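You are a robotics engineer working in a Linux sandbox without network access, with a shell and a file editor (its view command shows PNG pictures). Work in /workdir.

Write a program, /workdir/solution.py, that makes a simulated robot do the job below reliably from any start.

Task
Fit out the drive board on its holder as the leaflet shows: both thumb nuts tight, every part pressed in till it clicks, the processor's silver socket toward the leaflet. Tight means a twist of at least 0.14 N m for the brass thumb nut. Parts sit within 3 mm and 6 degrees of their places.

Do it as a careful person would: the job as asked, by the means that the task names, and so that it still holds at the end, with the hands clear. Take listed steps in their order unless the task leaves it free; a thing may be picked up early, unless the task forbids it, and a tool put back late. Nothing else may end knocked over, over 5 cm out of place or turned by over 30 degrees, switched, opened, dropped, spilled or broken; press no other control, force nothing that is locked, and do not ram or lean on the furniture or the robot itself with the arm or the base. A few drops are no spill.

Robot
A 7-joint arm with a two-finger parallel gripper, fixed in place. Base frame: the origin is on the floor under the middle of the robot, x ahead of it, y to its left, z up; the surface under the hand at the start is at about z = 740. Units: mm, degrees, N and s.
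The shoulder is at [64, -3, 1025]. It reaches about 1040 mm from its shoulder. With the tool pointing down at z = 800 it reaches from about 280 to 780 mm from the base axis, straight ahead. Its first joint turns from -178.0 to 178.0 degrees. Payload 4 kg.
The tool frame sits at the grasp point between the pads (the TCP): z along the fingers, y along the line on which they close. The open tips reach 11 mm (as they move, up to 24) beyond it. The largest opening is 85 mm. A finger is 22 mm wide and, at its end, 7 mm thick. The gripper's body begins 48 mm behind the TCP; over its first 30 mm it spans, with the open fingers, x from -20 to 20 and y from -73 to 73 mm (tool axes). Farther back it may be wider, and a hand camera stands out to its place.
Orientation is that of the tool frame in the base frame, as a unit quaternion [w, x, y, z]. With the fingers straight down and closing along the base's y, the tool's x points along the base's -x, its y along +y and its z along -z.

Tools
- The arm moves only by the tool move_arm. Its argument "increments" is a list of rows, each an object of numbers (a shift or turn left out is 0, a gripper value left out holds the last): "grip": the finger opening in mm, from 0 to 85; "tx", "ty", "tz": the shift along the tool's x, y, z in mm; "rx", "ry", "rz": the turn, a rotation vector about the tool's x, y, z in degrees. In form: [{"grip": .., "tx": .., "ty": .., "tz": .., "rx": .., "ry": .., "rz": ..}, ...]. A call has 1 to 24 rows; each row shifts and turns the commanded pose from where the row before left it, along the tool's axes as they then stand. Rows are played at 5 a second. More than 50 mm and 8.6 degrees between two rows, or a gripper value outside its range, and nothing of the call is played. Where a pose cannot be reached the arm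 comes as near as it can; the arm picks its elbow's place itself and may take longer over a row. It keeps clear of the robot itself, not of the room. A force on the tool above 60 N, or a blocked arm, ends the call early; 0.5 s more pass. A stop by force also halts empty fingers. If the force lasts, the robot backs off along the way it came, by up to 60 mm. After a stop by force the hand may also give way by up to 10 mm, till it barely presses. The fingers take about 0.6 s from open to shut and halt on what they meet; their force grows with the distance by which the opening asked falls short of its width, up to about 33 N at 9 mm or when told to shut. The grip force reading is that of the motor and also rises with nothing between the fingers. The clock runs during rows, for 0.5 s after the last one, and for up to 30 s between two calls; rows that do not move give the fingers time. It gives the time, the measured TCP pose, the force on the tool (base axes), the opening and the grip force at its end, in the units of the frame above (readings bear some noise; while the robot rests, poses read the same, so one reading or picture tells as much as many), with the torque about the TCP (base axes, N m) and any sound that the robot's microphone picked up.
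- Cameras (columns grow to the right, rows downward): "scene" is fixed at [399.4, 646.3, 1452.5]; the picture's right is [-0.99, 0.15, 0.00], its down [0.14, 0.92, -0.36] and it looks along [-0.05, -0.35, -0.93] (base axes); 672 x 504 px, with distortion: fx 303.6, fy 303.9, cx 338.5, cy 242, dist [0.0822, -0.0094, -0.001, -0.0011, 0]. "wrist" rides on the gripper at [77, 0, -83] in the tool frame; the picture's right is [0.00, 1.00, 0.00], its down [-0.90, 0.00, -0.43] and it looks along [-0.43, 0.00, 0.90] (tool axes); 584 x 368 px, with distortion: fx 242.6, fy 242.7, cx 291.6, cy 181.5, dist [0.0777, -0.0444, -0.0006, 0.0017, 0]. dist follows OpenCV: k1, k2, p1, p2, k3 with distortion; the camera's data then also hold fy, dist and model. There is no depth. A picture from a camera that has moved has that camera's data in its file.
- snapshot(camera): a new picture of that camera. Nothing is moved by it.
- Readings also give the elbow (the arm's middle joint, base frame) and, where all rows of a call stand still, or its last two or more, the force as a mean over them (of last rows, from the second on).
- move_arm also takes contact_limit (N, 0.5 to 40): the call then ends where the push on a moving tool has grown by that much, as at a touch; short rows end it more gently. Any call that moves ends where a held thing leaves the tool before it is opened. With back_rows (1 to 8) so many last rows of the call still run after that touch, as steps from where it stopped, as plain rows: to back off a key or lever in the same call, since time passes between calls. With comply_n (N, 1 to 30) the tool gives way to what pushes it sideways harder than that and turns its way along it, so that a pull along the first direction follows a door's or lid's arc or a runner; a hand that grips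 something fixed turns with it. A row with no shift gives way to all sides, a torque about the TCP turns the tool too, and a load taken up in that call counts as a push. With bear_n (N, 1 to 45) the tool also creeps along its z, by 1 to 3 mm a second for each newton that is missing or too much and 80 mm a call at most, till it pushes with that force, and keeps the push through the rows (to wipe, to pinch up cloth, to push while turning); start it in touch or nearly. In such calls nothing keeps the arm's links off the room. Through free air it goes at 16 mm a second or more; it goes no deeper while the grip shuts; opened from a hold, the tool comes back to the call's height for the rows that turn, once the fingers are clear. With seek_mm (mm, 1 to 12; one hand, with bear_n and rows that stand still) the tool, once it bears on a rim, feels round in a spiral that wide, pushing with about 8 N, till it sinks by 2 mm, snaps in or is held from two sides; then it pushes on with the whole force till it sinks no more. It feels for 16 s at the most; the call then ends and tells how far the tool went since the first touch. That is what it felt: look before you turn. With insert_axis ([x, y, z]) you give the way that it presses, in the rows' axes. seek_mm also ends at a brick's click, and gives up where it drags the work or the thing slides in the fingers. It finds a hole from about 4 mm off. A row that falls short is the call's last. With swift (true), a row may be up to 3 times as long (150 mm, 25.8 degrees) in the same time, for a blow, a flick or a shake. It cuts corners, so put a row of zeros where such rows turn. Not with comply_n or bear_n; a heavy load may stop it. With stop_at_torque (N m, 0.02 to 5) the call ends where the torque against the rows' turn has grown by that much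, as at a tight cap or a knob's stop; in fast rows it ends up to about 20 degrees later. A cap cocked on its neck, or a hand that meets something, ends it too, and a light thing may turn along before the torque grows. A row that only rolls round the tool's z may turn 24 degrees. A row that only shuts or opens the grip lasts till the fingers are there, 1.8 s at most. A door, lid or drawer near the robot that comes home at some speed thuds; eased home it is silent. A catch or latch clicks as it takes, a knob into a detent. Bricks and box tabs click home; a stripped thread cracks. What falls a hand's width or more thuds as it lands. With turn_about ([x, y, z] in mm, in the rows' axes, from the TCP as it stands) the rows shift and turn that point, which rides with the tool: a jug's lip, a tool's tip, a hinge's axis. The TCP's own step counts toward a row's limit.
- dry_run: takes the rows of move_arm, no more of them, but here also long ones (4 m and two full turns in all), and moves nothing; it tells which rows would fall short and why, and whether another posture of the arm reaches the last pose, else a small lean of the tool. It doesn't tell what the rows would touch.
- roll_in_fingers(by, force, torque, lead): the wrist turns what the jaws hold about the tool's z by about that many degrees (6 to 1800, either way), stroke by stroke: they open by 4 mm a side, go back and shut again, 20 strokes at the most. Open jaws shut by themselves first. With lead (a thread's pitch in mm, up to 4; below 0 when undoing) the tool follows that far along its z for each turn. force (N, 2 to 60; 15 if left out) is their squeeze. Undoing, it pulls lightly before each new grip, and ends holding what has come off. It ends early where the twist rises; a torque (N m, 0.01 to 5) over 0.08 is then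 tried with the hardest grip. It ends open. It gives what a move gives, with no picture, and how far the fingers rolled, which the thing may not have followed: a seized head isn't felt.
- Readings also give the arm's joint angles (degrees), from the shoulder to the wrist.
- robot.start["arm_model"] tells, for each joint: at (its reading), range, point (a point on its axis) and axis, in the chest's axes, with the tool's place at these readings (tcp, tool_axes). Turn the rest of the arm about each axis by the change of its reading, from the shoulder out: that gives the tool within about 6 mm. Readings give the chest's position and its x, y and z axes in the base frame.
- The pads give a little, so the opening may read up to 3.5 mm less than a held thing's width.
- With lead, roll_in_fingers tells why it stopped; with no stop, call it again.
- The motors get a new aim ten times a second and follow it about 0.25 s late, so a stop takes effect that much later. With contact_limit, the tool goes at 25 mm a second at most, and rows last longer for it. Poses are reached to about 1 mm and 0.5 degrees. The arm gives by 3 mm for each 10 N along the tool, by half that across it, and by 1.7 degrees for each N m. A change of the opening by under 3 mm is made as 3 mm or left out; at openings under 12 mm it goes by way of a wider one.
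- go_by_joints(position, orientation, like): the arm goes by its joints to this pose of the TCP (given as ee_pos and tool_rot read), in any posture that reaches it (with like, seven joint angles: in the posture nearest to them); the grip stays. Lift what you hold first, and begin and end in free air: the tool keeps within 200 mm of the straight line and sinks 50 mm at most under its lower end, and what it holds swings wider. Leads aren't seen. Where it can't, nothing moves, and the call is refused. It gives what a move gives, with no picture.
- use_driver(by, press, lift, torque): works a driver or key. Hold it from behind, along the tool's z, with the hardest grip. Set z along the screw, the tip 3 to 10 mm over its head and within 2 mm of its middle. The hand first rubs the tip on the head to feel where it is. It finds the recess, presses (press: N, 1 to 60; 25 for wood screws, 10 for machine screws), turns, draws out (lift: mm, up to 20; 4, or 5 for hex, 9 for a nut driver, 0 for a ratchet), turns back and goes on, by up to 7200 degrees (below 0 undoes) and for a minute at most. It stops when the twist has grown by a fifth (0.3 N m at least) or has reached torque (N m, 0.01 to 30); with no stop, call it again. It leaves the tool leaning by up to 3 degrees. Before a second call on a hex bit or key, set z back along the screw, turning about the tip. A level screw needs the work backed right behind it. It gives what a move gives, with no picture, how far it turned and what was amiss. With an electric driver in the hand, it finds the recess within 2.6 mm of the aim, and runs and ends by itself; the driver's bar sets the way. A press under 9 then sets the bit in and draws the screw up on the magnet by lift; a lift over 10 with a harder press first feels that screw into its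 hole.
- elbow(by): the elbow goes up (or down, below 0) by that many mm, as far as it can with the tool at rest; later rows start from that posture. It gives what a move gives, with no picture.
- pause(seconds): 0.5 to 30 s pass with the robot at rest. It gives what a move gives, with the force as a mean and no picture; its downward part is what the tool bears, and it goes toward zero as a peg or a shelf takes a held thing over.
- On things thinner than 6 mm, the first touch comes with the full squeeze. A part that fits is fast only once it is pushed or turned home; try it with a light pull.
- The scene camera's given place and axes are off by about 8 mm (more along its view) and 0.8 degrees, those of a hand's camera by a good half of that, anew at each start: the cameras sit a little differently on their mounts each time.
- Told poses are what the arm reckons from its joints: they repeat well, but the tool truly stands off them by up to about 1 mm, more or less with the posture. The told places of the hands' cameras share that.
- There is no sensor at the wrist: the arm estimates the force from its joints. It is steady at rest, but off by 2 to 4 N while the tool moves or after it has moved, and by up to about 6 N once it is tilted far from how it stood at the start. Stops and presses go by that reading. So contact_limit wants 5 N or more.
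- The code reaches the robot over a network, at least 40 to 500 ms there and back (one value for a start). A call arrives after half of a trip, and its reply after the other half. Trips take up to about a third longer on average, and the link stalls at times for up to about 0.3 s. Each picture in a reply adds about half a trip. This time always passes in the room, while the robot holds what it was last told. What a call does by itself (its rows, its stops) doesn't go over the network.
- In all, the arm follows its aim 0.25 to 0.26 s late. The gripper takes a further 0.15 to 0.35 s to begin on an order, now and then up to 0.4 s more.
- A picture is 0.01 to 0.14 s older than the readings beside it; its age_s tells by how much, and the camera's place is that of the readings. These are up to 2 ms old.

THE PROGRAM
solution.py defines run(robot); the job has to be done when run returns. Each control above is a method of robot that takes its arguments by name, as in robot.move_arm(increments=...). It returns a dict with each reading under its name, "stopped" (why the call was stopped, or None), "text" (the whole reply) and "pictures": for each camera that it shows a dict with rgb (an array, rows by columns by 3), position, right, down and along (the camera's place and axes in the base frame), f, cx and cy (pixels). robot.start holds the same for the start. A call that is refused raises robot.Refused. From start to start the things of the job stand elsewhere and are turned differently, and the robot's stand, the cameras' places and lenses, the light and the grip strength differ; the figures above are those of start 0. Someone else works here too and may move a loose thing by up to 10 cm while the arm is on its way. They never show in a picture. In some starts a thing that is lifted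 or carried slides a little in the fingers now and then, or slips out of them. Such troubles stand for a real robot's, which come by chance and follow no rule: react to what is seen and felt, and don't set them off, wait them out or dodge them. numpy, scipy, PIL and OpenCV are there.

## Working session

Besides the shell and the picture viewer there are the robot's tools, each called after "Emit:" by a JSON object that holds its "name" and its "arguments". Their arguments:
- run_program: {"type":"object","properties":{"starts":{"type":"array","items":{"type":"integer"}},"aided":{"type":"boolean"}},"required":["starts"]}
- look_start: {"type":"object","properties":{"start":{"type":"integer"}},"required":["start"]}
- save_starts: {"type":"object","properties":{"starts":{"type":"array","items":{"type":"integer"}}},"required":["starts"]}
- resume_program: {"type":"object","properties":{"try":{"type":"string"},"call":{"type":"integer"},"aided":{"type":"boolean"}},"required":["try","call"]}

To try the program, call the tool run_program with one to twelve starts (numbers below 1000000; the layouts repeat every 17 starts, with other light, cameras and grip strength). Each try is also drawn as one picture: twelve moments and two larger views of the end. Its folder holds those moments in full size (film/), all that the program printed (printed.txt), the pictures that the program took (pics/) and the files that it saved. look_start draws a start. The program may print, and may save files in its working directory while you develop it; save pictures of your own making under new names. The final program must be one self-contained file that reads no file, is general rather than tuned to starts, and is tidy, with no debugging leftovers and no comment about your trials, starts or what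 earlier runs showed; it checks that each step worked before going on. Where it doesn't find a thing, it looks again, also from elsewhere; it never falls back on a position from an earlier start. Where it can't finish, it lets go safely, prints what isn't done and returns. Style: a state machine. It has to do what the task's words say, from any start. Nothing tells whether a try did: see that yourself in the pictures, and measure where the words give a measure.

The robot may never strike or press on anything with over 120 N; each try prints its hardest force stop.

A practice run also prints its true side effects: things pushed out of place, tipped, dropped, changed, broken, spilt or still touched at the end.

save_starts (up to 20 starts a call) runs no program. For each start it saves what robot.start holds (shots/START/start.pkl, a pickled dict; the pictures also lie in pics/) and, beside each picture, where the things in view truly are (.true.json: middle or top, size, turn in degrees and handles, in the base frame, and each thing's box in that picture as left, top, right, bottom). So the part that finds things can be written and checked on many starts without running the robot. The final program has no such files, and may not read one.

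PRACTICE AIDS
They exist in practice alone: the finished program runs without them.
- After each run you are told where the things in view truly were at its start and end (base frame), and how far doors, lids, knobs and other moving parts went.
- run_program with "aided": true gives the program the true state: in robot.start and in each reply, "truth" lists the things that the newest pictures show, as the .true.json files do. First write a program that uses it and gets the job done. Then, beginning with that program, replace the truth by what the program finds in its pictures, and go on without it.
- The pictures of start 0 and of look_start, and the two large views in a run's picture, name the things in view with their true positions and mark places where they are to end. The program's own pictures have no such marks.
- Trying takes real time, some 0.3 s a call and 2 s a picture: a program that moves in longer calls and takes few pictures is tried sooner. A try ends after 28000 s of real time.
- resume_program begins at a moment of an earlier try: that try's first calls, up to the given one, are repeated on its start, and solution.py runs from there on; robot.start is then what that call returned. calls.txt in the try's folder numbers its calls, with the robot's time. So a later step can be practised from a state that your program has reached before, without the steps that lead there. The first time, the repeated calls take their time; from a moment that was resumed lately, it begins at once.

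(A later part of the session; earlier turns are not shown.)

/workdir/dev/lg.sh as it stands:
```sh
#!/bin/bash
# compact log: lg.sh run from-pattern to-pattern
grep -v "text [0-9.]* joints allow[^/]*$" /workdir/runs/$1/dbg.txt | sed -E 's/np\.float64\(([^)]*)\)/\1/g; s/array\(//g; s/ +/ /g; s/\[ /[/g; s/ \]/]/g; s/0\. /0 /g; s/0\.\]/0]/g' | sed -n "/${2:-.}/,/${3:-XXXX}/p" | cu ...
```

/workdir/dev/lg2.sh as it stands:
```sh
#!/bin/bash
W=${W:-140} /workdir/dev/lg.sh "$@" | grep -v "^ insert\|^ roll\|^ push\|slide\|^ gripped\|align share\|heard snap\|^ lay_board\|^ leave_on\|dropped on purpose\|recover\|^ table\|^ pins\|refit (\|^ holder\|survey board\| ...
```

Emit:
{"name": "run_program", "arguments": {"starts": [204,205,206,207,208,209,210,211,212,213,214,215], "aided": true}}

```text
start 204: the program ran to its end; ended at 2287 s after 887 calls; force stops 0; side effects: none; picture: runs/062_start204/film.png
truly, at the start (base frame, mm): green drive board middle [566.0, 505.0, 754.0], turned -119.0 degrees; brass thumb nut middle [700.0, 376.0, 747.0], turned 135.0 degrees; brass thumb nut middle [422.0, 102.0, 747.0], turned -146.0 degrees; blue processor module middle [446.0, 322.0, 747.0], turned -7.0 degrees; red motor driver middle [600.0, -82.0, 747.0], turned 89.0 degrees; purple motor driver middle [343.0, 4.0, 747.0], turned 10.0 degrees; white motor driver middle [767.0, -50.0, 747.0], turned 148.0 degrees; orange relay middle [435.0, 178.0, 748.0], turned 92.0 degrees; round buzzer middle [645.0, 256.0, 749.0], turned 141.0 degrees; yellow fuse middle [604.0, 44.0, 742.0], turned 67.0 degrees; green terminal block middle [579.0, 333.0, 746.0], turned -114.0 degrees; green terminal block middle [521.0, 21.0, 746.0], turned 51.0 degrees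; grey speed knob middle [639.0, -82.0, 748.0], turned 28.0 degrees; small gripper middle [515.0, -155.0, 801.0], turned -90.0 degrees; wooden gripper stand middle [515.0, -155.0, 786.0], turned -90.0 degrees; servo controller middle [605.0, -155.0, 751.0], turned -90.0 degrees
truly, at the end (base frame, mm): green drive board middle [569.0, 195.0, 772.0], turned -90.0 degrees; brass thumb nut middle [519.0, 271.0, 767.0], turned 58.0 degrees; brass thumb nut middle [621.0, 119.0, 767.0], turned -40.0 degrees; blue processor module middle [572.0, 261.0, 769.0], turned -90.0 degrees; red motor driver middle [607.0, 239.0, 773.0], turned 91.0 degrees; purple motor driver middle [607.0, 199.0, 773.0], turned 90.0 degrees; white motor driver middle [607.0, 159.0, 773.0], turned 90.0 degrees; orange relay middle [568.0, 153.0, 773.0], turned 90.0 degrees; round buzzer middle [569.0, 225.0, 771.0], turned 90.0 degrees; yellow fuse middle [568.0, 123.0, 772.0], turned -90.0 degrees; green terminal block middle [525.0, 191.0, 773.0], turned -90.0 degrees; green terminal block middle [525.0, 227.0, 773.0], turned -90.0 degrees; grey speed knob middle [527.0, 153.0, 775.0], turned -77.0 degrees; grey fuse stand middle [690.0, 120.0, 744.0], turned -90.0 degrees
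truly, parts that move: flat brown box lid flap turns from 90 (shut) to 0 (open) degrees: 0 at the start, 0 to 0 on the way, 0 at the end
All steps are done.

start 205: the program ran to its end; ended at 2075 s after 833 calls; force stops 0; side effects: none; picture: runs/062_start205/film.png
truly, at the start (base frame, mm): green drive board middle [473.0, 274.0, 754.0], turned -99.0 degrees; brass thumb nut middle [841.0, 381.0, 747.0], turned -128.0 degrees; brass thumb nut middle [658.0, 385.0, 747.0], turned -125.0 degrees; blue processor module middle [470.0, 136.0, 747.0], turned 13.0 degrees; red motor driver middle [750.0, 195.0, 747.0], turned -116.0 degrees; purple motor driver middle [842.0, 111.0, 747.0], turned 4.0 degrees; white motor driver middle [707.0, -84.0, 747.0], turned -45.0 degrees; orange relay middle [465.0, 67.0, 748.0], turned 35.0 degrees; round buzzer middle [500.0, 17.0, 749.0], turned 98.0 degrees; yellow fuse middle [815.0, 192.0, 742.0], turned -98.0 degrees; green terminal block middle [675.0, 35.0, 746.0], turned -142.0 degrees; green terminal block middle [634.0, -95.0, 746.0], turned -120.0 degrees; grey speed knob middle [554.0, 151.0, 748.0], turned 62.0 degrees; small gripper middle [615.0, -155.0, 801.0], turned -90.0 degrees; wooden gripper stand middle [615.0, -155.0, 786.0], turned -90.0 degrees
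truly, at the end (base frame, mm): green drive board middle [669.0, 196.0, 772.0], turned -90.0 degrees; brass thumb nut middle [721.0, 119.0, 767.0], turned 111.0 degrees; brass thumb nut middle [619.0, 271.0, 767.0], turned 144.0 degrees; blue processor module middle [672.0, 262.0, 769.0], turned -90.0 degrees; red motor driver middle [707.0, 240.0, 773.0], turned 90.0 degrees; purple motor driver middle [707.0, 200.0, 773.0], turned 90.0 degrees; white motor driver middle [707.0, 160.0, 773.0], turned 90.0 degrees; orange relay middle [668.0, 154.0, 773.0], turned -90.0 degrees; round buzzer middle [669.0, 226.0, 771.0], turned 89.0 degrees; yellow fuse middle [668.0, 124.0, 771.0], turned -90.0 degrees; green terminal block middle [625.0, 228.0, 773.0], turned -90.0 degrees; green terminal block middle [625.0, 192.0, 773.0], turned 91.0 degrees; grey speed knob middle [627.0, 154.0, 775.0], turned 107.0 degrees
truly, parts that move: flat brown box lid flap turns from 90 (shut) to 0 (open) degrees: 0 at the start, 0 to 0 on the way, 0 at the end
All steps are done.

start 206: the program ran to its end; ended at 2660 s after 1102 calls; force stops 0; side effects: none; picture: runs/062_start206/film.png
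truly, at the start (base frame, mm): green drive board middle [533.0, 477.0, 754.0], turned 106.0 degrees; brass thumb nut middle [504.0, 206.0, 747.0], turned -150.0 degrees; brass thumb nut middle [647.0, 382.0, 747.0], turned -108.0 degrees; blue processor module middle [542.0, 44.0, 747.0], turned 89.0 degrees; red motor driver middle [715.0, 171.0, 747.0], turned 86.0 degrees; purple motor driver middle [749.0, 12.0, 747.0], turned -121.0 degrees; white motor driver middle [506.0, 282.0, 747.0], turned -129.0 degrees; orange relay middle [418.0, 16.0, 748.0], turned -49.0 degrees; round buzzer middle [390.0, 207.0, 749.0], turned -133.0 degrees; yellow fuse middle [607.0, -90.0, 742.0], turned 59.0 degrees; green terminal block middle [589.0, -35.0, 746.0], turned 101.0 degrees; green terminal block middle [762.0, 206.0, 746.0], turned 147.0 degrees; grey speed knob middle [796.0, 354.0, 748.0], turned -119.0 degrees
truly, at the end (base frame, mm): green drive board middle [619.0, 195.0, 772.0], turned -90.0 degrees; brass thumb nut middle [671.0, 119.0, 767.0], turned 52.0 degrees; brass thumb nut middle [569.0, 271.0, 767.0], turned 100.0 degrees; blue processor module middle [622.0, 261.0, 769.0], turned -90.0 degrees; red motor driver middle [657.0, 239.0, 773.0], turned 90.0 degrees; purple motor driver middle [657.0, 199.0, 773.0], turned 90.0 degrees; white motor driver middle [657.0, 159.0, 773.0], turned 90.0 degrees; orange relay middle [618.0, 153.0, 773.0], turned 90.0 degrees; round buzzer middle [619.0, 225.0, 771.0], turned 91.0 degrees; yellow fuse middle [618.0, 123.0, 772.0], turned -90.0 degrees; green terminal block middle [575.0, 191.0, 773.0], turned 90.0 degrees; green terminal block middle [575.0, 227.0, 773.0], turned 90.0 degrees; grey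 speed knob middle [577.0, 153.0, 775.0], turned 90.0 degrees
truly, parts that move: flat brown box lid flap turns from 90 (shut) to 0 (open) degrees: 0 at the start, 0 to 0 on the way, 0 at the end
All steps are done.

start 207: the program ran to its end; ended at 1916 s after 851 calls; force stops 0; side effects: none; picture: runs/062_start207/film.png
truly, at the start (base frame, mm): green drive board middle [738.0, 369.0, 754.0], turned 51.0 degrees; brass thumb nut middle [829.0, -62.0, 747.0], turned 134.0 degrees; brass thumb nut middle [510.0, 157.0, 747.0], turned -115.0 degrees; blue processor module middle [505.0, 22.0, 747.0], turned -99.0 degrees; red motor driver middle [760.0, -39.0, 747.0], turned 106.0 degrees; purple motor driver middle [755.0, 228.0, 747.0], turned 111.0 degrees; white motor driver middle [577.0, -73.0, 747.0], turned 154.0 degrees; orange relay middle [651.0, -112.0, 748.0], turned -95.0 degrees; round buzzer middle [540.0, 108.0, 749.0], turned 31.0 degrees; yellow fuse middle [771.0, 133.0, 742.0], turned 108.0 degrees; green terminal block middle [604.0, -159.0, 746.0], turned 103.0 degrees; green terminal block middle [519.0, -124.0, 746.0], turned 54.0 degrees; grey speed knob middle [465.0, -54.0, 748.0], turned 88.0 degrees; small gripper middle [615.0, -255.0, 801.0], turned -90.0 degrees; wooden gripper stand middle [615.0, -255.0, 786.0], turned -90.0 degrees; wrist servo middle [604.0, -345.0, 772.0], turned -90.0 degrees
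truly, at the end (base frame, mm): green drive board middle [669.0, 96.0, 772.0], turned -90.0 degrees; brass thumb nut middle [619.0, 171.0, 767.0], turned 24.0 degrees; brass thumb nut middle [721.0, 19.0, 767.0], turned 90.0 degrees; blue processor module middle [672.0, 162.0, 769.0], turned -90.0 degrees; red motor driver middle [707.0, 140.0, 773.0], turned 90.0 degrees; purple motor driver middle [707.0, 100.0, 773.0], turned 91.0 degrees; white motor driver middle [707.0, 60.0, 773.0], turned 90.0 degrees; orange relay middle [668.0, 54.0, 773.0], turned -90.0 degrees; round buzzer middle [669.0, 126.0, 771.0], turned -91.0 degrees; yellow fuse middle [668.0, 24.0, 772.0], turned -90.0 degrees; green terminal block middle [625.0, 128.0, 773.0], turned -90.0 degrees; green terminal block middle [625.0, 92.0, 773.0], turned 90.0 degrees; grey speed knob middle [627.0, 54.0, 775.0], turned 178.0 degrees
truly, parts that move: flat brown box lid flap turns from 90 (shut) to 0 (open) degrees: 0 at the start, 0 to 0 on the way, 0 at the end; flat brown box right lid wing turns from 90 (shut) to 0 (open) degrees: 0 at the start, 0 to 0 on the way, 0 at the end; flat brown box lid turns from 90 (shut) to 0 (open) degrees: 0 at the start, 0 to 0 on the way, 0 at the end
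All steps are done.

start 208: the program ran to its end; ended at 1838 s after 807 calls; force stops 0; side effects: none; picture: runs/062_start208/film.png
truly, at the start (base frame, mm): green drive board middle [702.0, 347.0, 754.0], turned 19.0 degrees; brass thumb nut middle [598.0, 137.0, 747.0], turned 127.0 degrees; brass thumb nut middle [836.0, 317.0, 747.0], turned 91.0 degrees; blue processor module middle [754.0, -35.0, 747.0], turned 161.0 degrees; red motor driver middle [550.0, 15.0, 747.0], turned 73.0 degrees; purple motor driver middle [573.0, 73.0, 747.0], turned -79.0 degrees; white motor driver middle [632.0, -25.0, 747.0], turned 137.0 degrees; orange relay middle [625.0, -110.0, 748.0], turned 4.0 degrees; round buzzer middle [659.0, 36.0, 749.0], turned -56.0 degrees; yellow fuse middle [707.0, -122.0, 742.0], turned 21.0 degrees; green terminal block middle [837.0, -25.0, 746.0], turned 45.0 degrees; green terminal block middle [868.0, 125.0, 746.0], turned -149.0 degrees; grey speed knob middle [686.0, -45.0, 748.0], turned -124.0 degrees; small gripper middle [665.0, -205.0, 801.0], turned -90.0 degrees
truly, at the end (base frame, mm): green drive board middle [719.0, 145.0, 772.0], turned -90.0 degrees; brass thumb nut middle [771.0, 69.0, 767.0], turned -170.0 degrees; brass thumb nut middle [669.0, 221.0, 767.0], turned 92.0 degrees; blue processor module middle [722.0, 211.0, 769.0], turned -90.0 degrees; red motor driver middle [757.0, 189.0, 773.0], turned 91.0 degrees; purple motor driver middle [757.0, 149.0, 773.0], turned 91.0 degrees; white motor driver middle [757.0, 109.0, 773.0], turned 91.0 degrees; orange relay middle [718.0, 103.0, 773.0], turned 90.0 degrees; round buzzer middle [719.0, 175.0, 771.0], turned 90.0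 degrees; yellow fuse middle [718.0, 73.0, 771.0], turned -90.0 degrees; green terminal block middle [675.0, 141.0, 773.0], turned 91.0 degrees; green terminal block middle [675.0, 177.0, 773.0], turned 91.0 degrees; grey speed knob middle [677.0, 103.0, 775.0], turned -78.0 degrees
truly, parts that move: flat brown box lid flap turns from 90 (shut) to 0 (open) degrees: 0 at the start, 0 to 0 on the way, 0 at the end
All steps are done.

start 209: the program ran to its end; ended at 2219 s after 917 calls; force stops 0; side effects: none; picture: runs/062_start209/film.png
truly, at the start (base frame, mm): green drive board middle [752.0, 486.0, 754.0], turned 30.0 degrees; brass thumb nut middle [462.0, 184.0, 747.0], turned 46.0 degrees; brass thumb nut middle [550.0, 116.0, 747.0], turned -68.0 degrees; blue processor module middle [475.0, 128.0, 747.0], turned -20.0 degrees; red motor driver middle [720.0, 248.0, 747.0], turned 178.0 degrees; purple motor driver middle [646.0, 11.0, 747.0], turned 152.0 degrees; white motor driver middle [514.0, 379.0, 747.0], turned 166.0 degrees; orange relay middle [519.0, 243.0, 748.0], turned 46.0 degrees; round buzzer middle [524.0, 66.0, 749.0], turned 73.0 degrees; yellow fuse middle [744.0, -34.0, 742.0], turned -166.0 degrees; green terminal block middle [745.0, 111.0, 746.0], turned 100.0 degrees; green terminal block middle [595.0, 66.0, 746.0], turned 34.0 degrees; grey speed knob middle [684.0, 74.0, 748.0], turned -32.0 degrees; small gripper middle [565.0, -105.0, 801.0], turned -90.0 degrees; wooden gripper stand middle [565.0, -105.0, 786.0], turned -90.0 degrees; wrist servo middle [554.0, -195.0, 772.0], turned -90.0 degrees
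truly, at the end (base frame, mm): green drive board middle [619.0, 245.0, 772.0], turned -90.0 degrees; brass thumb nut middle [569.0, 321.0, 767.0], turned 58.0 degrees; brass thumb nut middle [671.0, 169.0, 767.0], turned 22.0 degrees; blue processor module middle [622.0, 311.0, 769.0], turned -90.0 degrees; red motor driver middle [657.0, 289.0, 773.0], turned -89.0 degrees; purple motor driver middle [657.0, 249.0, 773.0], turned 90.0 degrees; white motor driver middle [657.0, 209.0, 773.0], turned 91.0 degrees; orange relay middle [618.0, 203.0, 773.0], turned -90.0 degrees; round buzzer middle [619.0, 275.0, 771.0], turned 88.0 degrees; yellow fuse middle [618.0, 173.0, 772.0], turned -90.0 degrees; green terminal block middle [575.0, 277.0, 773.0], turned -90.0 degrees; green terminal block middle [575.0, 241.0, 773.0], turned 90.0 degrees; grey speed knob middle [577.0, 203.0, 775.0], turned -79.0 degrees
All steps are done.

start 210: the program ran to its end; ended at 2028 s after 846 calls; force stops 0; side effects: none; picture: runs/062_start210/film.png
truly, at the start (base frame, mm): green drive board middle [497.0, 309.0, 754.0], turned 153.0 degrees; brass thumb nut middle [485.0, 130.0, 747.0], turned -67.0 degrees; brass thumb nut middle [749.0, 29.0, 747.0], turned 113.0 degrees; blue processor module middle [537.0, -126.0, 747.0], turned 20.0 degrees; red motor driver middle [617.0, -78.0, 747.0], turned -171.0 degrees; purple motor driver middle [744.0, -48.0, 747.0], turned 145.0 degrees; white motor driver middle [594.0, -173.0, 747.0], turned 171.0 degrees; orange relay middle [373.0, -124.0, 748.0], turned 101.0 degrees; round buzzer middle [637.0, 222.0, 749.0], turned 173.0 degrees; yellow fuse middle [725.0, 209.0, 742.0], turned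 58.0 degrees; green terminal block middle [681.0, 236.0, 746.0], turned 107.0 degrees; green terminal block middle [468.0, 9.0, 746.0], turned -92.0 degrees; grey speed knob middle [608.0, -123.0, 748.0], turned -150.0 degrees
truly, at the end (base frame, mm): green drive board middle [569.0, 95.0, 772.0], turned -90.0 degrees; brass thumb nut middle [621.0, 19.0, 767.0], turned 22.0 degrees; brass thumb nut middle [519.0, 171.0, 767.0], turned -65.0 degrees; blue processor module middle [572.0, 160.0, 769.0], turned -90.0 degrees; red motor driver middle [607.0, 139.0, 773.0], turned 91.0 degrees; purple motor driver middle [607.0, 99.0, 773.0], turned -90.0 degrees; white motor driver middle [607.0, 59.0, 773.0], turned 90.0 degrees; orange relay middle [568.0, 53.0, 773.0], turned -90.0 degrees; round buzzer middle [569.0, 125.0, 771.0], turned 91.0 degrees; yellow fuse middle [568.0, 23.0, 771.0], turned -90.0 degrees; green terminal block middle [525.0, 91.0, 773.0], turned 90.0 degrees; green terminal block middle [525.0, 127.0, 773.0], turned 90.0 degrees; grey speed knob middle [527.0, 53.0, 775.0], turned -104.0 degrees
truly, parts that move: flat brown box lid flap turns from 90 (shut) to 0 (open) degrees: 0 at the start, 0 to 0 on the way, 0 at the end; flat brown box right lid wing turns from 90 (shut) to 0 (open) degrees: 0 at the start, 0 to 0 on the way, 0 at the end; flat brown box lid turns from 90 (shut) to 0 (open) degrees: 0 at the start, 0 to 0 on the way, 0 at the end
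All steps are done.

start 211: the program ran to its end; ended at 2797 s after 1091 calls; force stops 0; side effects: none; picture: runs/062_start211/film.png
truly, at the start (base frame, mm): green drive board middle [530.0, 345.0, 754.0], turned -40.0 degrees; brass thumb nut middle [672.0, 322.0, 747.0], turned -98.0 degrees; brass thumb nut middle [648.0, -93.0, 747.0], turned -34.0 degrees; blue processor module middle [476.0, -54.0, 747.0], turned -1.0 degrees; red motor driver middle [526.0, -50.0, 747.0], turned -11.0 degrees; purple motor driver middle [409.0, 90.0, 747.0], turned 67.0 degrees; white motor driver middle [359.0, -96.0, 747.0], turned -120.0 degrees; orange relay middle [677.0, 82.0, 748.0], turned -124.0 degrees; round buzzer middle [562.0, -190.0, 749.0], turned -167.0 degrees; yellow fuse middle [603.0, -173.0, 742.0], turned -145.0 degrees; green terminal block middle [741.0, -88.0, 746.0], turned 56.0 degrees; green terminal block middle [367.0, -26.0, 746.0], turned 51.0 degrees; grey speed knob middle [418.0, 142.0, 748.0], turned 65.0 degrees; grey fuse stand middle [690.0, 20.0, 744.0], turned -90.0 degrees
truly, at the end (base frame, mm): green drive board middle [569.0, 95.0, 772.0], turned -90.0 degrees; brass thumb nut middle [621.0, 19.0, 767.0], turned 7.0 degrees; brass thumb nut middle [519.0, 171.0, 767.0], turned -119.0 degrees; blue processor module middle [572.0, 161.0, 769.0], turned -90.0 degrees; red motor driver middle [607.0, 139.0, 773.0], turned -89.0 degrees; purple motor driver middle [607.0, 99.0, 773.0], turned 90.0 degrees; white motor driver middle [607.0, 59.0, 773.0], turned 90.0 degrees; orange relay middle [568.0, 53.0, 773.0], turned -90.0 degrees; round buzzer middle [569.0, 125.0, 771.0], turned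 90.0 degrees; yellow fuse middle [568.0, 23.0, 772.0], turned -90.0 degrees; green terminal block middle [525.0, 91.0, 773.0], turned 90.0 degrees; green terminal block middle [525.0, 127.0, 773.0], turned 90.0 degrees; grey speed knob middle [527.0, 53.0, 775.0], turned -85.0 degrees
truly, parts that move: flat brown box lid flap turns from 90 (shut) to 0 (open) degrees: 0 at the start, 0 to 0 on the way, 0 at the end; flat brown box right lid wing turns from 90 (shut) to 0 (open) degrees: 0 at the start, 0 to 0 on the way, 0 at the end; flat brown box lid turns from 90 (shut) to 0 (open) degrees: 0 at the start, 0 to 0 on the way, 0 at the end
All steps are done.

start 212: the program ran to its end; ended at 1180 s after 459 calls; force stops 0; side effects: none; picture: runs/062_start212/film.png
truly, at the start (base frame, mm): green drive board middle [595.0, 413.0, 754.0], turned -22.0 degrees; brass thumb nut middle [731.0, -147.0, 747.0], turned 143.0 degrees; brass thumb nut middle [733.0, 76.0, 747.0], turned -118.0 degrees; blue processor module middle [471.0, -87.0, 747.0], turned 168.0 degrees; red motor driver middle [537.0, -191.0, 747.0], turned 22.0 degrees; purple motor driver middle [459.0, 78.0, 747.0], turned -109.0 degrees; white motor driver middle [720.0, 277.0, 747.0], turned 164.0 degrees; orange relay middle [573.0, 262.0, 748.0], turned 24.0 degrees; round buzzer middle [396.0, -146.0, 749.0], turned 132.0 degrees; yellow fuse middle [574.0, -77.0, 742.0], turned -172.0 degrees; green terminal block middle [530.0, -119.0, 746.0], turned -137.0 degrees; green terminal block middle [627.0, 226.0, 746.0], turned 33.0 degrees; grey speed knob middle [685.0, 207.0, 748.0], turned -126.0 degrees
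truly, at the end (base frame, mm): green drive board middle [569.0, 94.0, 772.0], turned -90.0 degrees; brass thumb nut middle [621.0, 19.0, 767.0], turned -129.0 degrees; brass thumb nut middle [519.0, 171.0, 767.0], turned -86.0 degrees; blue processor module middle [572.0, 160.0, 769.0], turned -90.0 degrees; red motor driver middle [773.0, -71.0, 751.0], turned -12.0 degrees; purple motor driver middle [459.0, 78.0, 747.0], turned -109.0 degrees; white motor driver middle [720.0, 277.0, 747.0], turned 164.0 degrees; orange relay middle [573.0, 262.0, 748.0], turned 24.0 degrees; round buzzer middle [396.0, -146.0, 749.0], turned 132.0 degrees; yellow fuse middle [574.0, -77.0, 742.0], turned -172.0 degrees; green terminal block middle [530.0, -119.0, 746.0], turned -137.0 degrees; green terminal block middle [627.0, 226.0, 746.0], turned 33.0 degrees; grey speed knob middle [685.0, 207.0, 748.0], turned -126.0 degrees
truly, parts that move: flat brown box lid flap turns from 90 (shut) to 0 (open) degrees: 0 at the start, 0 to 0 on the way, 0 at the end; flat brown box right lid wing turns from 90 (shut) to 0 (open) degrees: 0 at the start, 0 to 0 on the way, 0 at the end; flat brown box lid turns from 90 (shut) to 0 (open) degrees: 0 at the start, 0 to 0 on the way, 0 at the end
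Giving up: the red driver is not to be seen
Not done: red driver, purple driver, white driver, buzzer, relay, fuse, first terminal block, second terminal block, knob

start 213: the program ran to its end; ended at 2183 s after 879 calls; force stops 0; side effects: none; picture: runs/062_start213/film.png
truly, at the start (base frame, mm): green drive board middle [555.0, 431.0, 754.0], turned 162.0 degrees; brass thumb nut middle [439.0, 23.0, 747.0], turned -42.0 degrees; brass thumb nut middle [748.0, 204.0, 747.0], turned -116.0 degrees; blue processor module middle [592.0, 23.0, 747.0], turned -96.0 degrees; red motor driver middle [494.0, -12.0, 747.0], turned 96.0 degrees; purple motor driver middle [727.0, -79.0, 747.0], turned 63.0 degrees; white motor driver middle [500.0, 177.0, 747.0], turned 145.0 degrees; orange relay middle [439.0, 252.0, 748.0], turned -156.0 degrees; round buzzer middle [691.0, 42.0, 749.0], turned 11.0 degrees; yellow fuse middle [635.0, -50.0, 742.0], turned 175.0 degrees; green terminal block middle [770.0, 66.0, 746.0], turned -25.0 degrees; green terminal block middle [507.0, 59.0, 746.0], turned -169.0 degrees; grey speed knob middle [774.0, 363.0, 748.0], turned -151.0 degrees; small gripper middle [565.0, -155.0, 801.0], turned -90.0 degrees; wrist servo middle [554.0, -245.0, 772.0], turned -90.0 degrees; wooden gripper stand middle [565.0, -155.0, 786.0], turned -90.0 degrees
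truly, at the end (base frame, mm): green drive board middle [620.0, 196.0, 772.0], turned -90.0 degrees; brass thumb nut middle [671.0, 119.0, 767.0], turned 48.0 degrees; brass thumb nut middle [569.0, 271.0, 767.0], turned 148.0 degrees; blue processor module middle [622.0, 262.0, 769.0], turned -90.0 degrees; red motor driver middle [658.0, 240.0, 773.0], turned 91.0 degrees; purple motor driver middle [658.0, 200.0, 773.0], turned 91.0 degrees; white motor driver middle [658.0, 160.0, 773.0], turned 91.0 degrees; orange relay middle [619.0, 154.0, 773.0], turned 90.0 degrees; round buzzer middle [620.0, 226.0, 771.0], turned -90.0 degrees; yellow fuse middle [619.0, 124.0, 772.0], turned -90.0 degrees; green terminal block middle [576.0, 192.0, 773.0], turned 90.0 degrees; green terminal block middle [576.0, 228.0, 773.0], turned -90.0 degrees; grey speed knob middle [578.0, 154.0, 775.0], turned 178.0 degrees
truly, parts that move: flat brown box lid flap turns from 90 (shut) to 0 (open) degrees: 0 at the start, 0 to 0 on the way, 0 at the end
All steps are done.

start 214: the program ran to its end; ended at 2007 s after 896 calls; force stops 0; side effects: none; picture: runs/062_start214/film.png
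truly, at the start (base frame, mm): green drive board middle [421.0, 303.0, 754.0], turned -13.0 degrees; brass thumb nut middle [669.0, 384.0, 747.0], turned -47.0 degrees; brass thumb nut middle [521.0, 54.0, 747.0], turned -178.0 degrees; blue processor module middle [662.0, 9.0, 747.0], turned 61.0 degrees; red motor driver middle [755.0, 176.0, 747.0], turned -49.0 degrees; purple motor driver middle [418.0, 105.0, 747.0], turned 111.0 degrees; white motor driver middle [713.0, 230.0, 747.0], turned 7.0 degrees; orange relay middle [510.0, 126.0, 748.0], turned -105.0 degrees; round buzzer middle [622.0, 285.0, 749.0], turned 150.0 degrees; yellow fuse middle [590.0, -96.0, 742.0], turned 8.0 degrees; green terminal block middle [786.0, 260.0, 746.0], turned 66.0 degrees; green terminal block middle [569.0, -8.0, 746.0], turned 90.0 degrees; grey speed knob middle [659.0, 336.0, 748.0], turned 50.0 degrees
truly, at the end (base frame, mm): green drive board middle [619.0, 146.0, 772.0], turned -90.0 degrees; brass thumb nut middle [671.0, 69.0, 767.0], turned -5.0 degrees; brass thumb nut middle [569.0, 221.0, 767.0], turned -146.0 degrees; blue processor module middle [622.0, 212.0, 769.0], turned -90.0 degrees; red motor driver middle [657.0, 190.0, 773.0], turned 90.0 degrees; purple motor driver middle [657.0, 150.0, 773.0], turned 90.0 degrees; white motor driver middle [657.0, 110.0, 773.0], turned 90.0 degrees; orange relay middle [618.0, 104.0, 773.0], turned 90.0 degrees; round buzzer middle [619.0, 176.0, 771.0], turned -88.0 degrees; yellow fuse middle [618.0, 74.0, 771.0], turned -90.0 degrees; green terminal block middle [575.0, 142.0, 773.0], turned 91.0 degrees; green terminal block middle [575.0, 178.0, 773.0], turned -90.0 degrees; grey speed knob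 middle [577.0, 104.0, 775.0], turned 96.0 degrees
truly, parts that move: flat brown box lid flap turns from 90 (shut) to 0 (open) degrees: 0 at the start, 0 to 0 on the way, 0 at the end; flat brown box right lid wing turns from 90 (shut) to 0 (open) degrees: 0 at the start, 0 to 0 on the way, 0 at the end
All steps are done.

start 215: the program ran to its end; ended at 2208 s after 822 calls; force stops 0; side effects: none; picture: runs/062_start215/film.png
truly, at the start (base frame, mm): green drive board middle [662.0, 524.0, 754.0], turned 146.0 degrees; brass thumb nut middle [428.0, 385.0, 747.0], turned 8.0 degrees; brass thumb nut middle [435.0, 454.0, 747.0], turned 129.0 degrees; blue processor module middle [381.0, 290.0, 747.0], turned 2.0 degrees; red motor driver middle [454.0, 331.0, 747.0], turned 11.0 degrees; purple motor driver middle [543.0, 60.0, 747.0], turned 61.0 degrees; white motor driver middle [448.0, 56.0, 747.0], turned -74.0 degrees; orange relay middle [751.0, 254.0, 748.0], turned -50.0 degrees; round buzzer middle [632.0, 80.0, 749.0], turned -72.0 degrees; yellow fuse middle [567.0, 140.0, 745.0], turned -51.0 degrees; green terminal block middle [495.0, 54.0, 746.0], turned 166.0 degrees; green terminal block middle [554.0, 14.0, 746.0], turned -114.0 degrees; grey speed knob middle [718.0, 113.0, 748.0], turned -89.0 degrees
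truly, at the end (base frame, mm): green drive board middle [569.0, 245.0, 772.0], turned -90.0 degrees; brass thumb nut middle [519.0, 321.0, 767.0], turned -84.0 degrees; brass thumb nut middle [621.0, 169.0, 767.0], turned 171.0 degrees; blue processor module middle [572.0, 311.0, 769.0], turned -90.0 degrees; red motor driver middle [607.0, 289.0, 773.0], turned -89.0 degrees; purple motor driver middle [607.0, 249.0, 773.0], turned 90.0 degrees; white motor driver middle [607.0, 209.0, 773.0], turned 90.0 degrees; orange relay middle [568.0, 203.0, 773.0], turned -90.0 degrees; round buzzer middle [569.0, 275.0, 771.0], turned 91.0 degrees; yellow fuse middle [568.0, 173.0, 772.0], turned -90.0 degrees; green terminal block middle [525.0, 277.0, 773.0], turned -90.0 degrees; green terminal block middle [525.0, 241.0, 773.0], turned 90.0 degrees; grey speed knob middle [527.0, 203.0, 775.0], turned -104.0 degrees; grey fuse stand middle [690.0, 170.0, 744.0], turned -90.0 degrees
truly, parts that move: flat brown box lid flap turns from 90 (shut) to 0 (open) degrees: 0 at the start, 0 to 0 on the way, 0 at the end
All steps are done.
```

```bash
cd /workdir/dev; ls; ls ../runs | tail -15; W=200 ./lg2.sh 062_start212 | tail -80
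```

```text
a.png
b.png
before_tidy.py
boardposes.pkl
build.sh
cal0.pkl
cal_0.pkl
cal_1.pkl
cal_10.pkl
cal_11.pkl
cal_12.pkl
cal_13.pkl
cal_14.pkl
cal_15.pkl
cal_16.pkl
cal_2.pkl
cal_3.pkl
cal_4.pkl
cal_5.pkl
cal_6.pkl
cal_7.pkl
cal_8.pkl
cal_9.pkl
crops.py
e1.py
e2.py
e3.py
e4.py
e5.py
e6.py
ed.py
explib.py
fl.py
g1.py
geo.py
h1.py
lg.sh
lg2.sh
lib.py
m0.png
m1.png
m2.png
mk_rec.log
mk_rec.py
mont.py
o1.txt
o2.txt
o_buz.py
o_drop.py
o_drop2.py
o_exp.py
o_far.py
o_fastnut.py
o_goon.py
o_knob.py
o_nonuts.py
o_pick.py
o_put.py
o_short.py
o_x.py
p1.py
p2.py
p3.py
p4.py
pins.pkl
q1.py
q10.py
q11.py
q2.py
q3.py
q4.py
q5.py
q6.py
q7.py
q8.pkl
q8.py
q9.py
r0.pkl
r1.pkl
r9.pkl
rec.pkl
rec2.pkl
s0.log
s0.pkl
s1.log
s1.pkl
solution_039.py
src
src_old
src_old2
src_old3
src_old4
src_old5
src_old6
src_old7
src_old8
st.py
sum3.py
t1.py
t10.py
t11.py
t2.py
t20.py
t21.py
t22.py
t23.py
t3.py
t30.py
t31.py
t32.py
t33.py
t34.py
t35.py
t36.py
t37.py
t38.py
t39.py
t4.py
t40.py
t41.py
t42.py
t43.py
t44.py
t45.py
t46.py
t47.py
t48.py
t49.py
t5.py
t6.py
t7.py
t8.py
t9.py
targets.pkl
tidy1.py
v1.py
v10.py
v2.py
v3.py
v4.py
v5.py
v6.py
v7.py
v8.py
v9.py
w1.py
w2.py
w3.py
w4.py
w5.py
w6.py
x0.py
x1.py
x2.py
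x3.py
x4.py
x5.py
y1.py
y2.py
y3.py
061_start54
061_start57
061_start75
062_start204
062_start205
062_start206
062_start207
062_start208
062_start209
062_start210
062_start211
062_start212
062_start213
062_start214
062_start215
[178] plan board: FIT c0 w16 lean -1>-0 from [595.05 413.78] to [569.47 95.34]
Fitted: board
 v40 want thumb nut at [732.8 75.82]: ('thumb nut', 0.11, 'up', [0., 0., 1.]))
[230] plan first thumb nut: FIT c-4 w21 lean -0>-0 from [732.79 76.09] to [518.46 170.86]
Fitted: first thumb nut
 v47 want thumb nut at [730.87 -146.56]: ('thumb nut', 0.13, 'up', [0., 0., 1.]))
[503] plan second thumb nut: FIT c-4 w21 lean -0>-0 from [730.86 -146.38] to [619.41 18.97]
Fitted: second thumb nut
 v54 want processor at [470.84 -87.26]: ('processor', 0.41, 'up', [0., 0., 1.]))
[775] plan processor: FIT c2 w17.8 lean -0>-0 from [470.48 -86.37] to [571.38 160.34]
Fitted: processor
 v61 want red driver at [537.65 -190.43]: ('red driver', 0.28, 'up', [-0.97, 0 , -0.22]))
[863] plan red driver: put c39 w27.8 lean 10>10 from [532.5 -192.78] to [576.89 -163.43]
 text 883.3 stopped in row 12: the held thing left the tool; the commanded pose is now the measured one
 heard thud 883.3
Interrupted: stopped in row 12: the held thing left the tool; the commanded pose is now the measured one
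 opening 0.0 [573.91 -151.51 925.07]
 v64 stray (1.0, [-68.34, -6.59, -4.13]), 'tilt', 25, 'err [-210.62 234.33 4.23] yaw -12.0 tilt 180') 11s
 v74 want red driver at [529.02 -118.81]: ('terminal block', 0.12, 'up', [0., -1., 0]))
 v77 want red driver at [574.4 -76.58]: ('fuse', 0.27, 'up', [-1., 0., 0]))
 v91 want red driver at [773.48 -71.68]: ('relay', 1.04, 'up', [-1., 0., 0]))
 v119 want red driver at [800.47 95.92]: ('terminal block', 1.16, 'up', [0., -1., 0]))
 v120 want red driver at [773.38 -71.24]: ('relay', 0.96, 'up', [-1., 0., 0]))
 v122 want red driver at [799. -10]: ('terminal block', 1.18, 'up', [0., -1., 0]))
Giving up: the red driver is not to be seen
elbows 48 [23.5 16.75 0.16] [61.8 43.7 0.81]
[1174 v133] finish red driver
Not done: red driver, purple driver, white driver, buzzer, relay, fuse, first terminal block, second terminal block, knob
end t 1179.4 cpu 65
```

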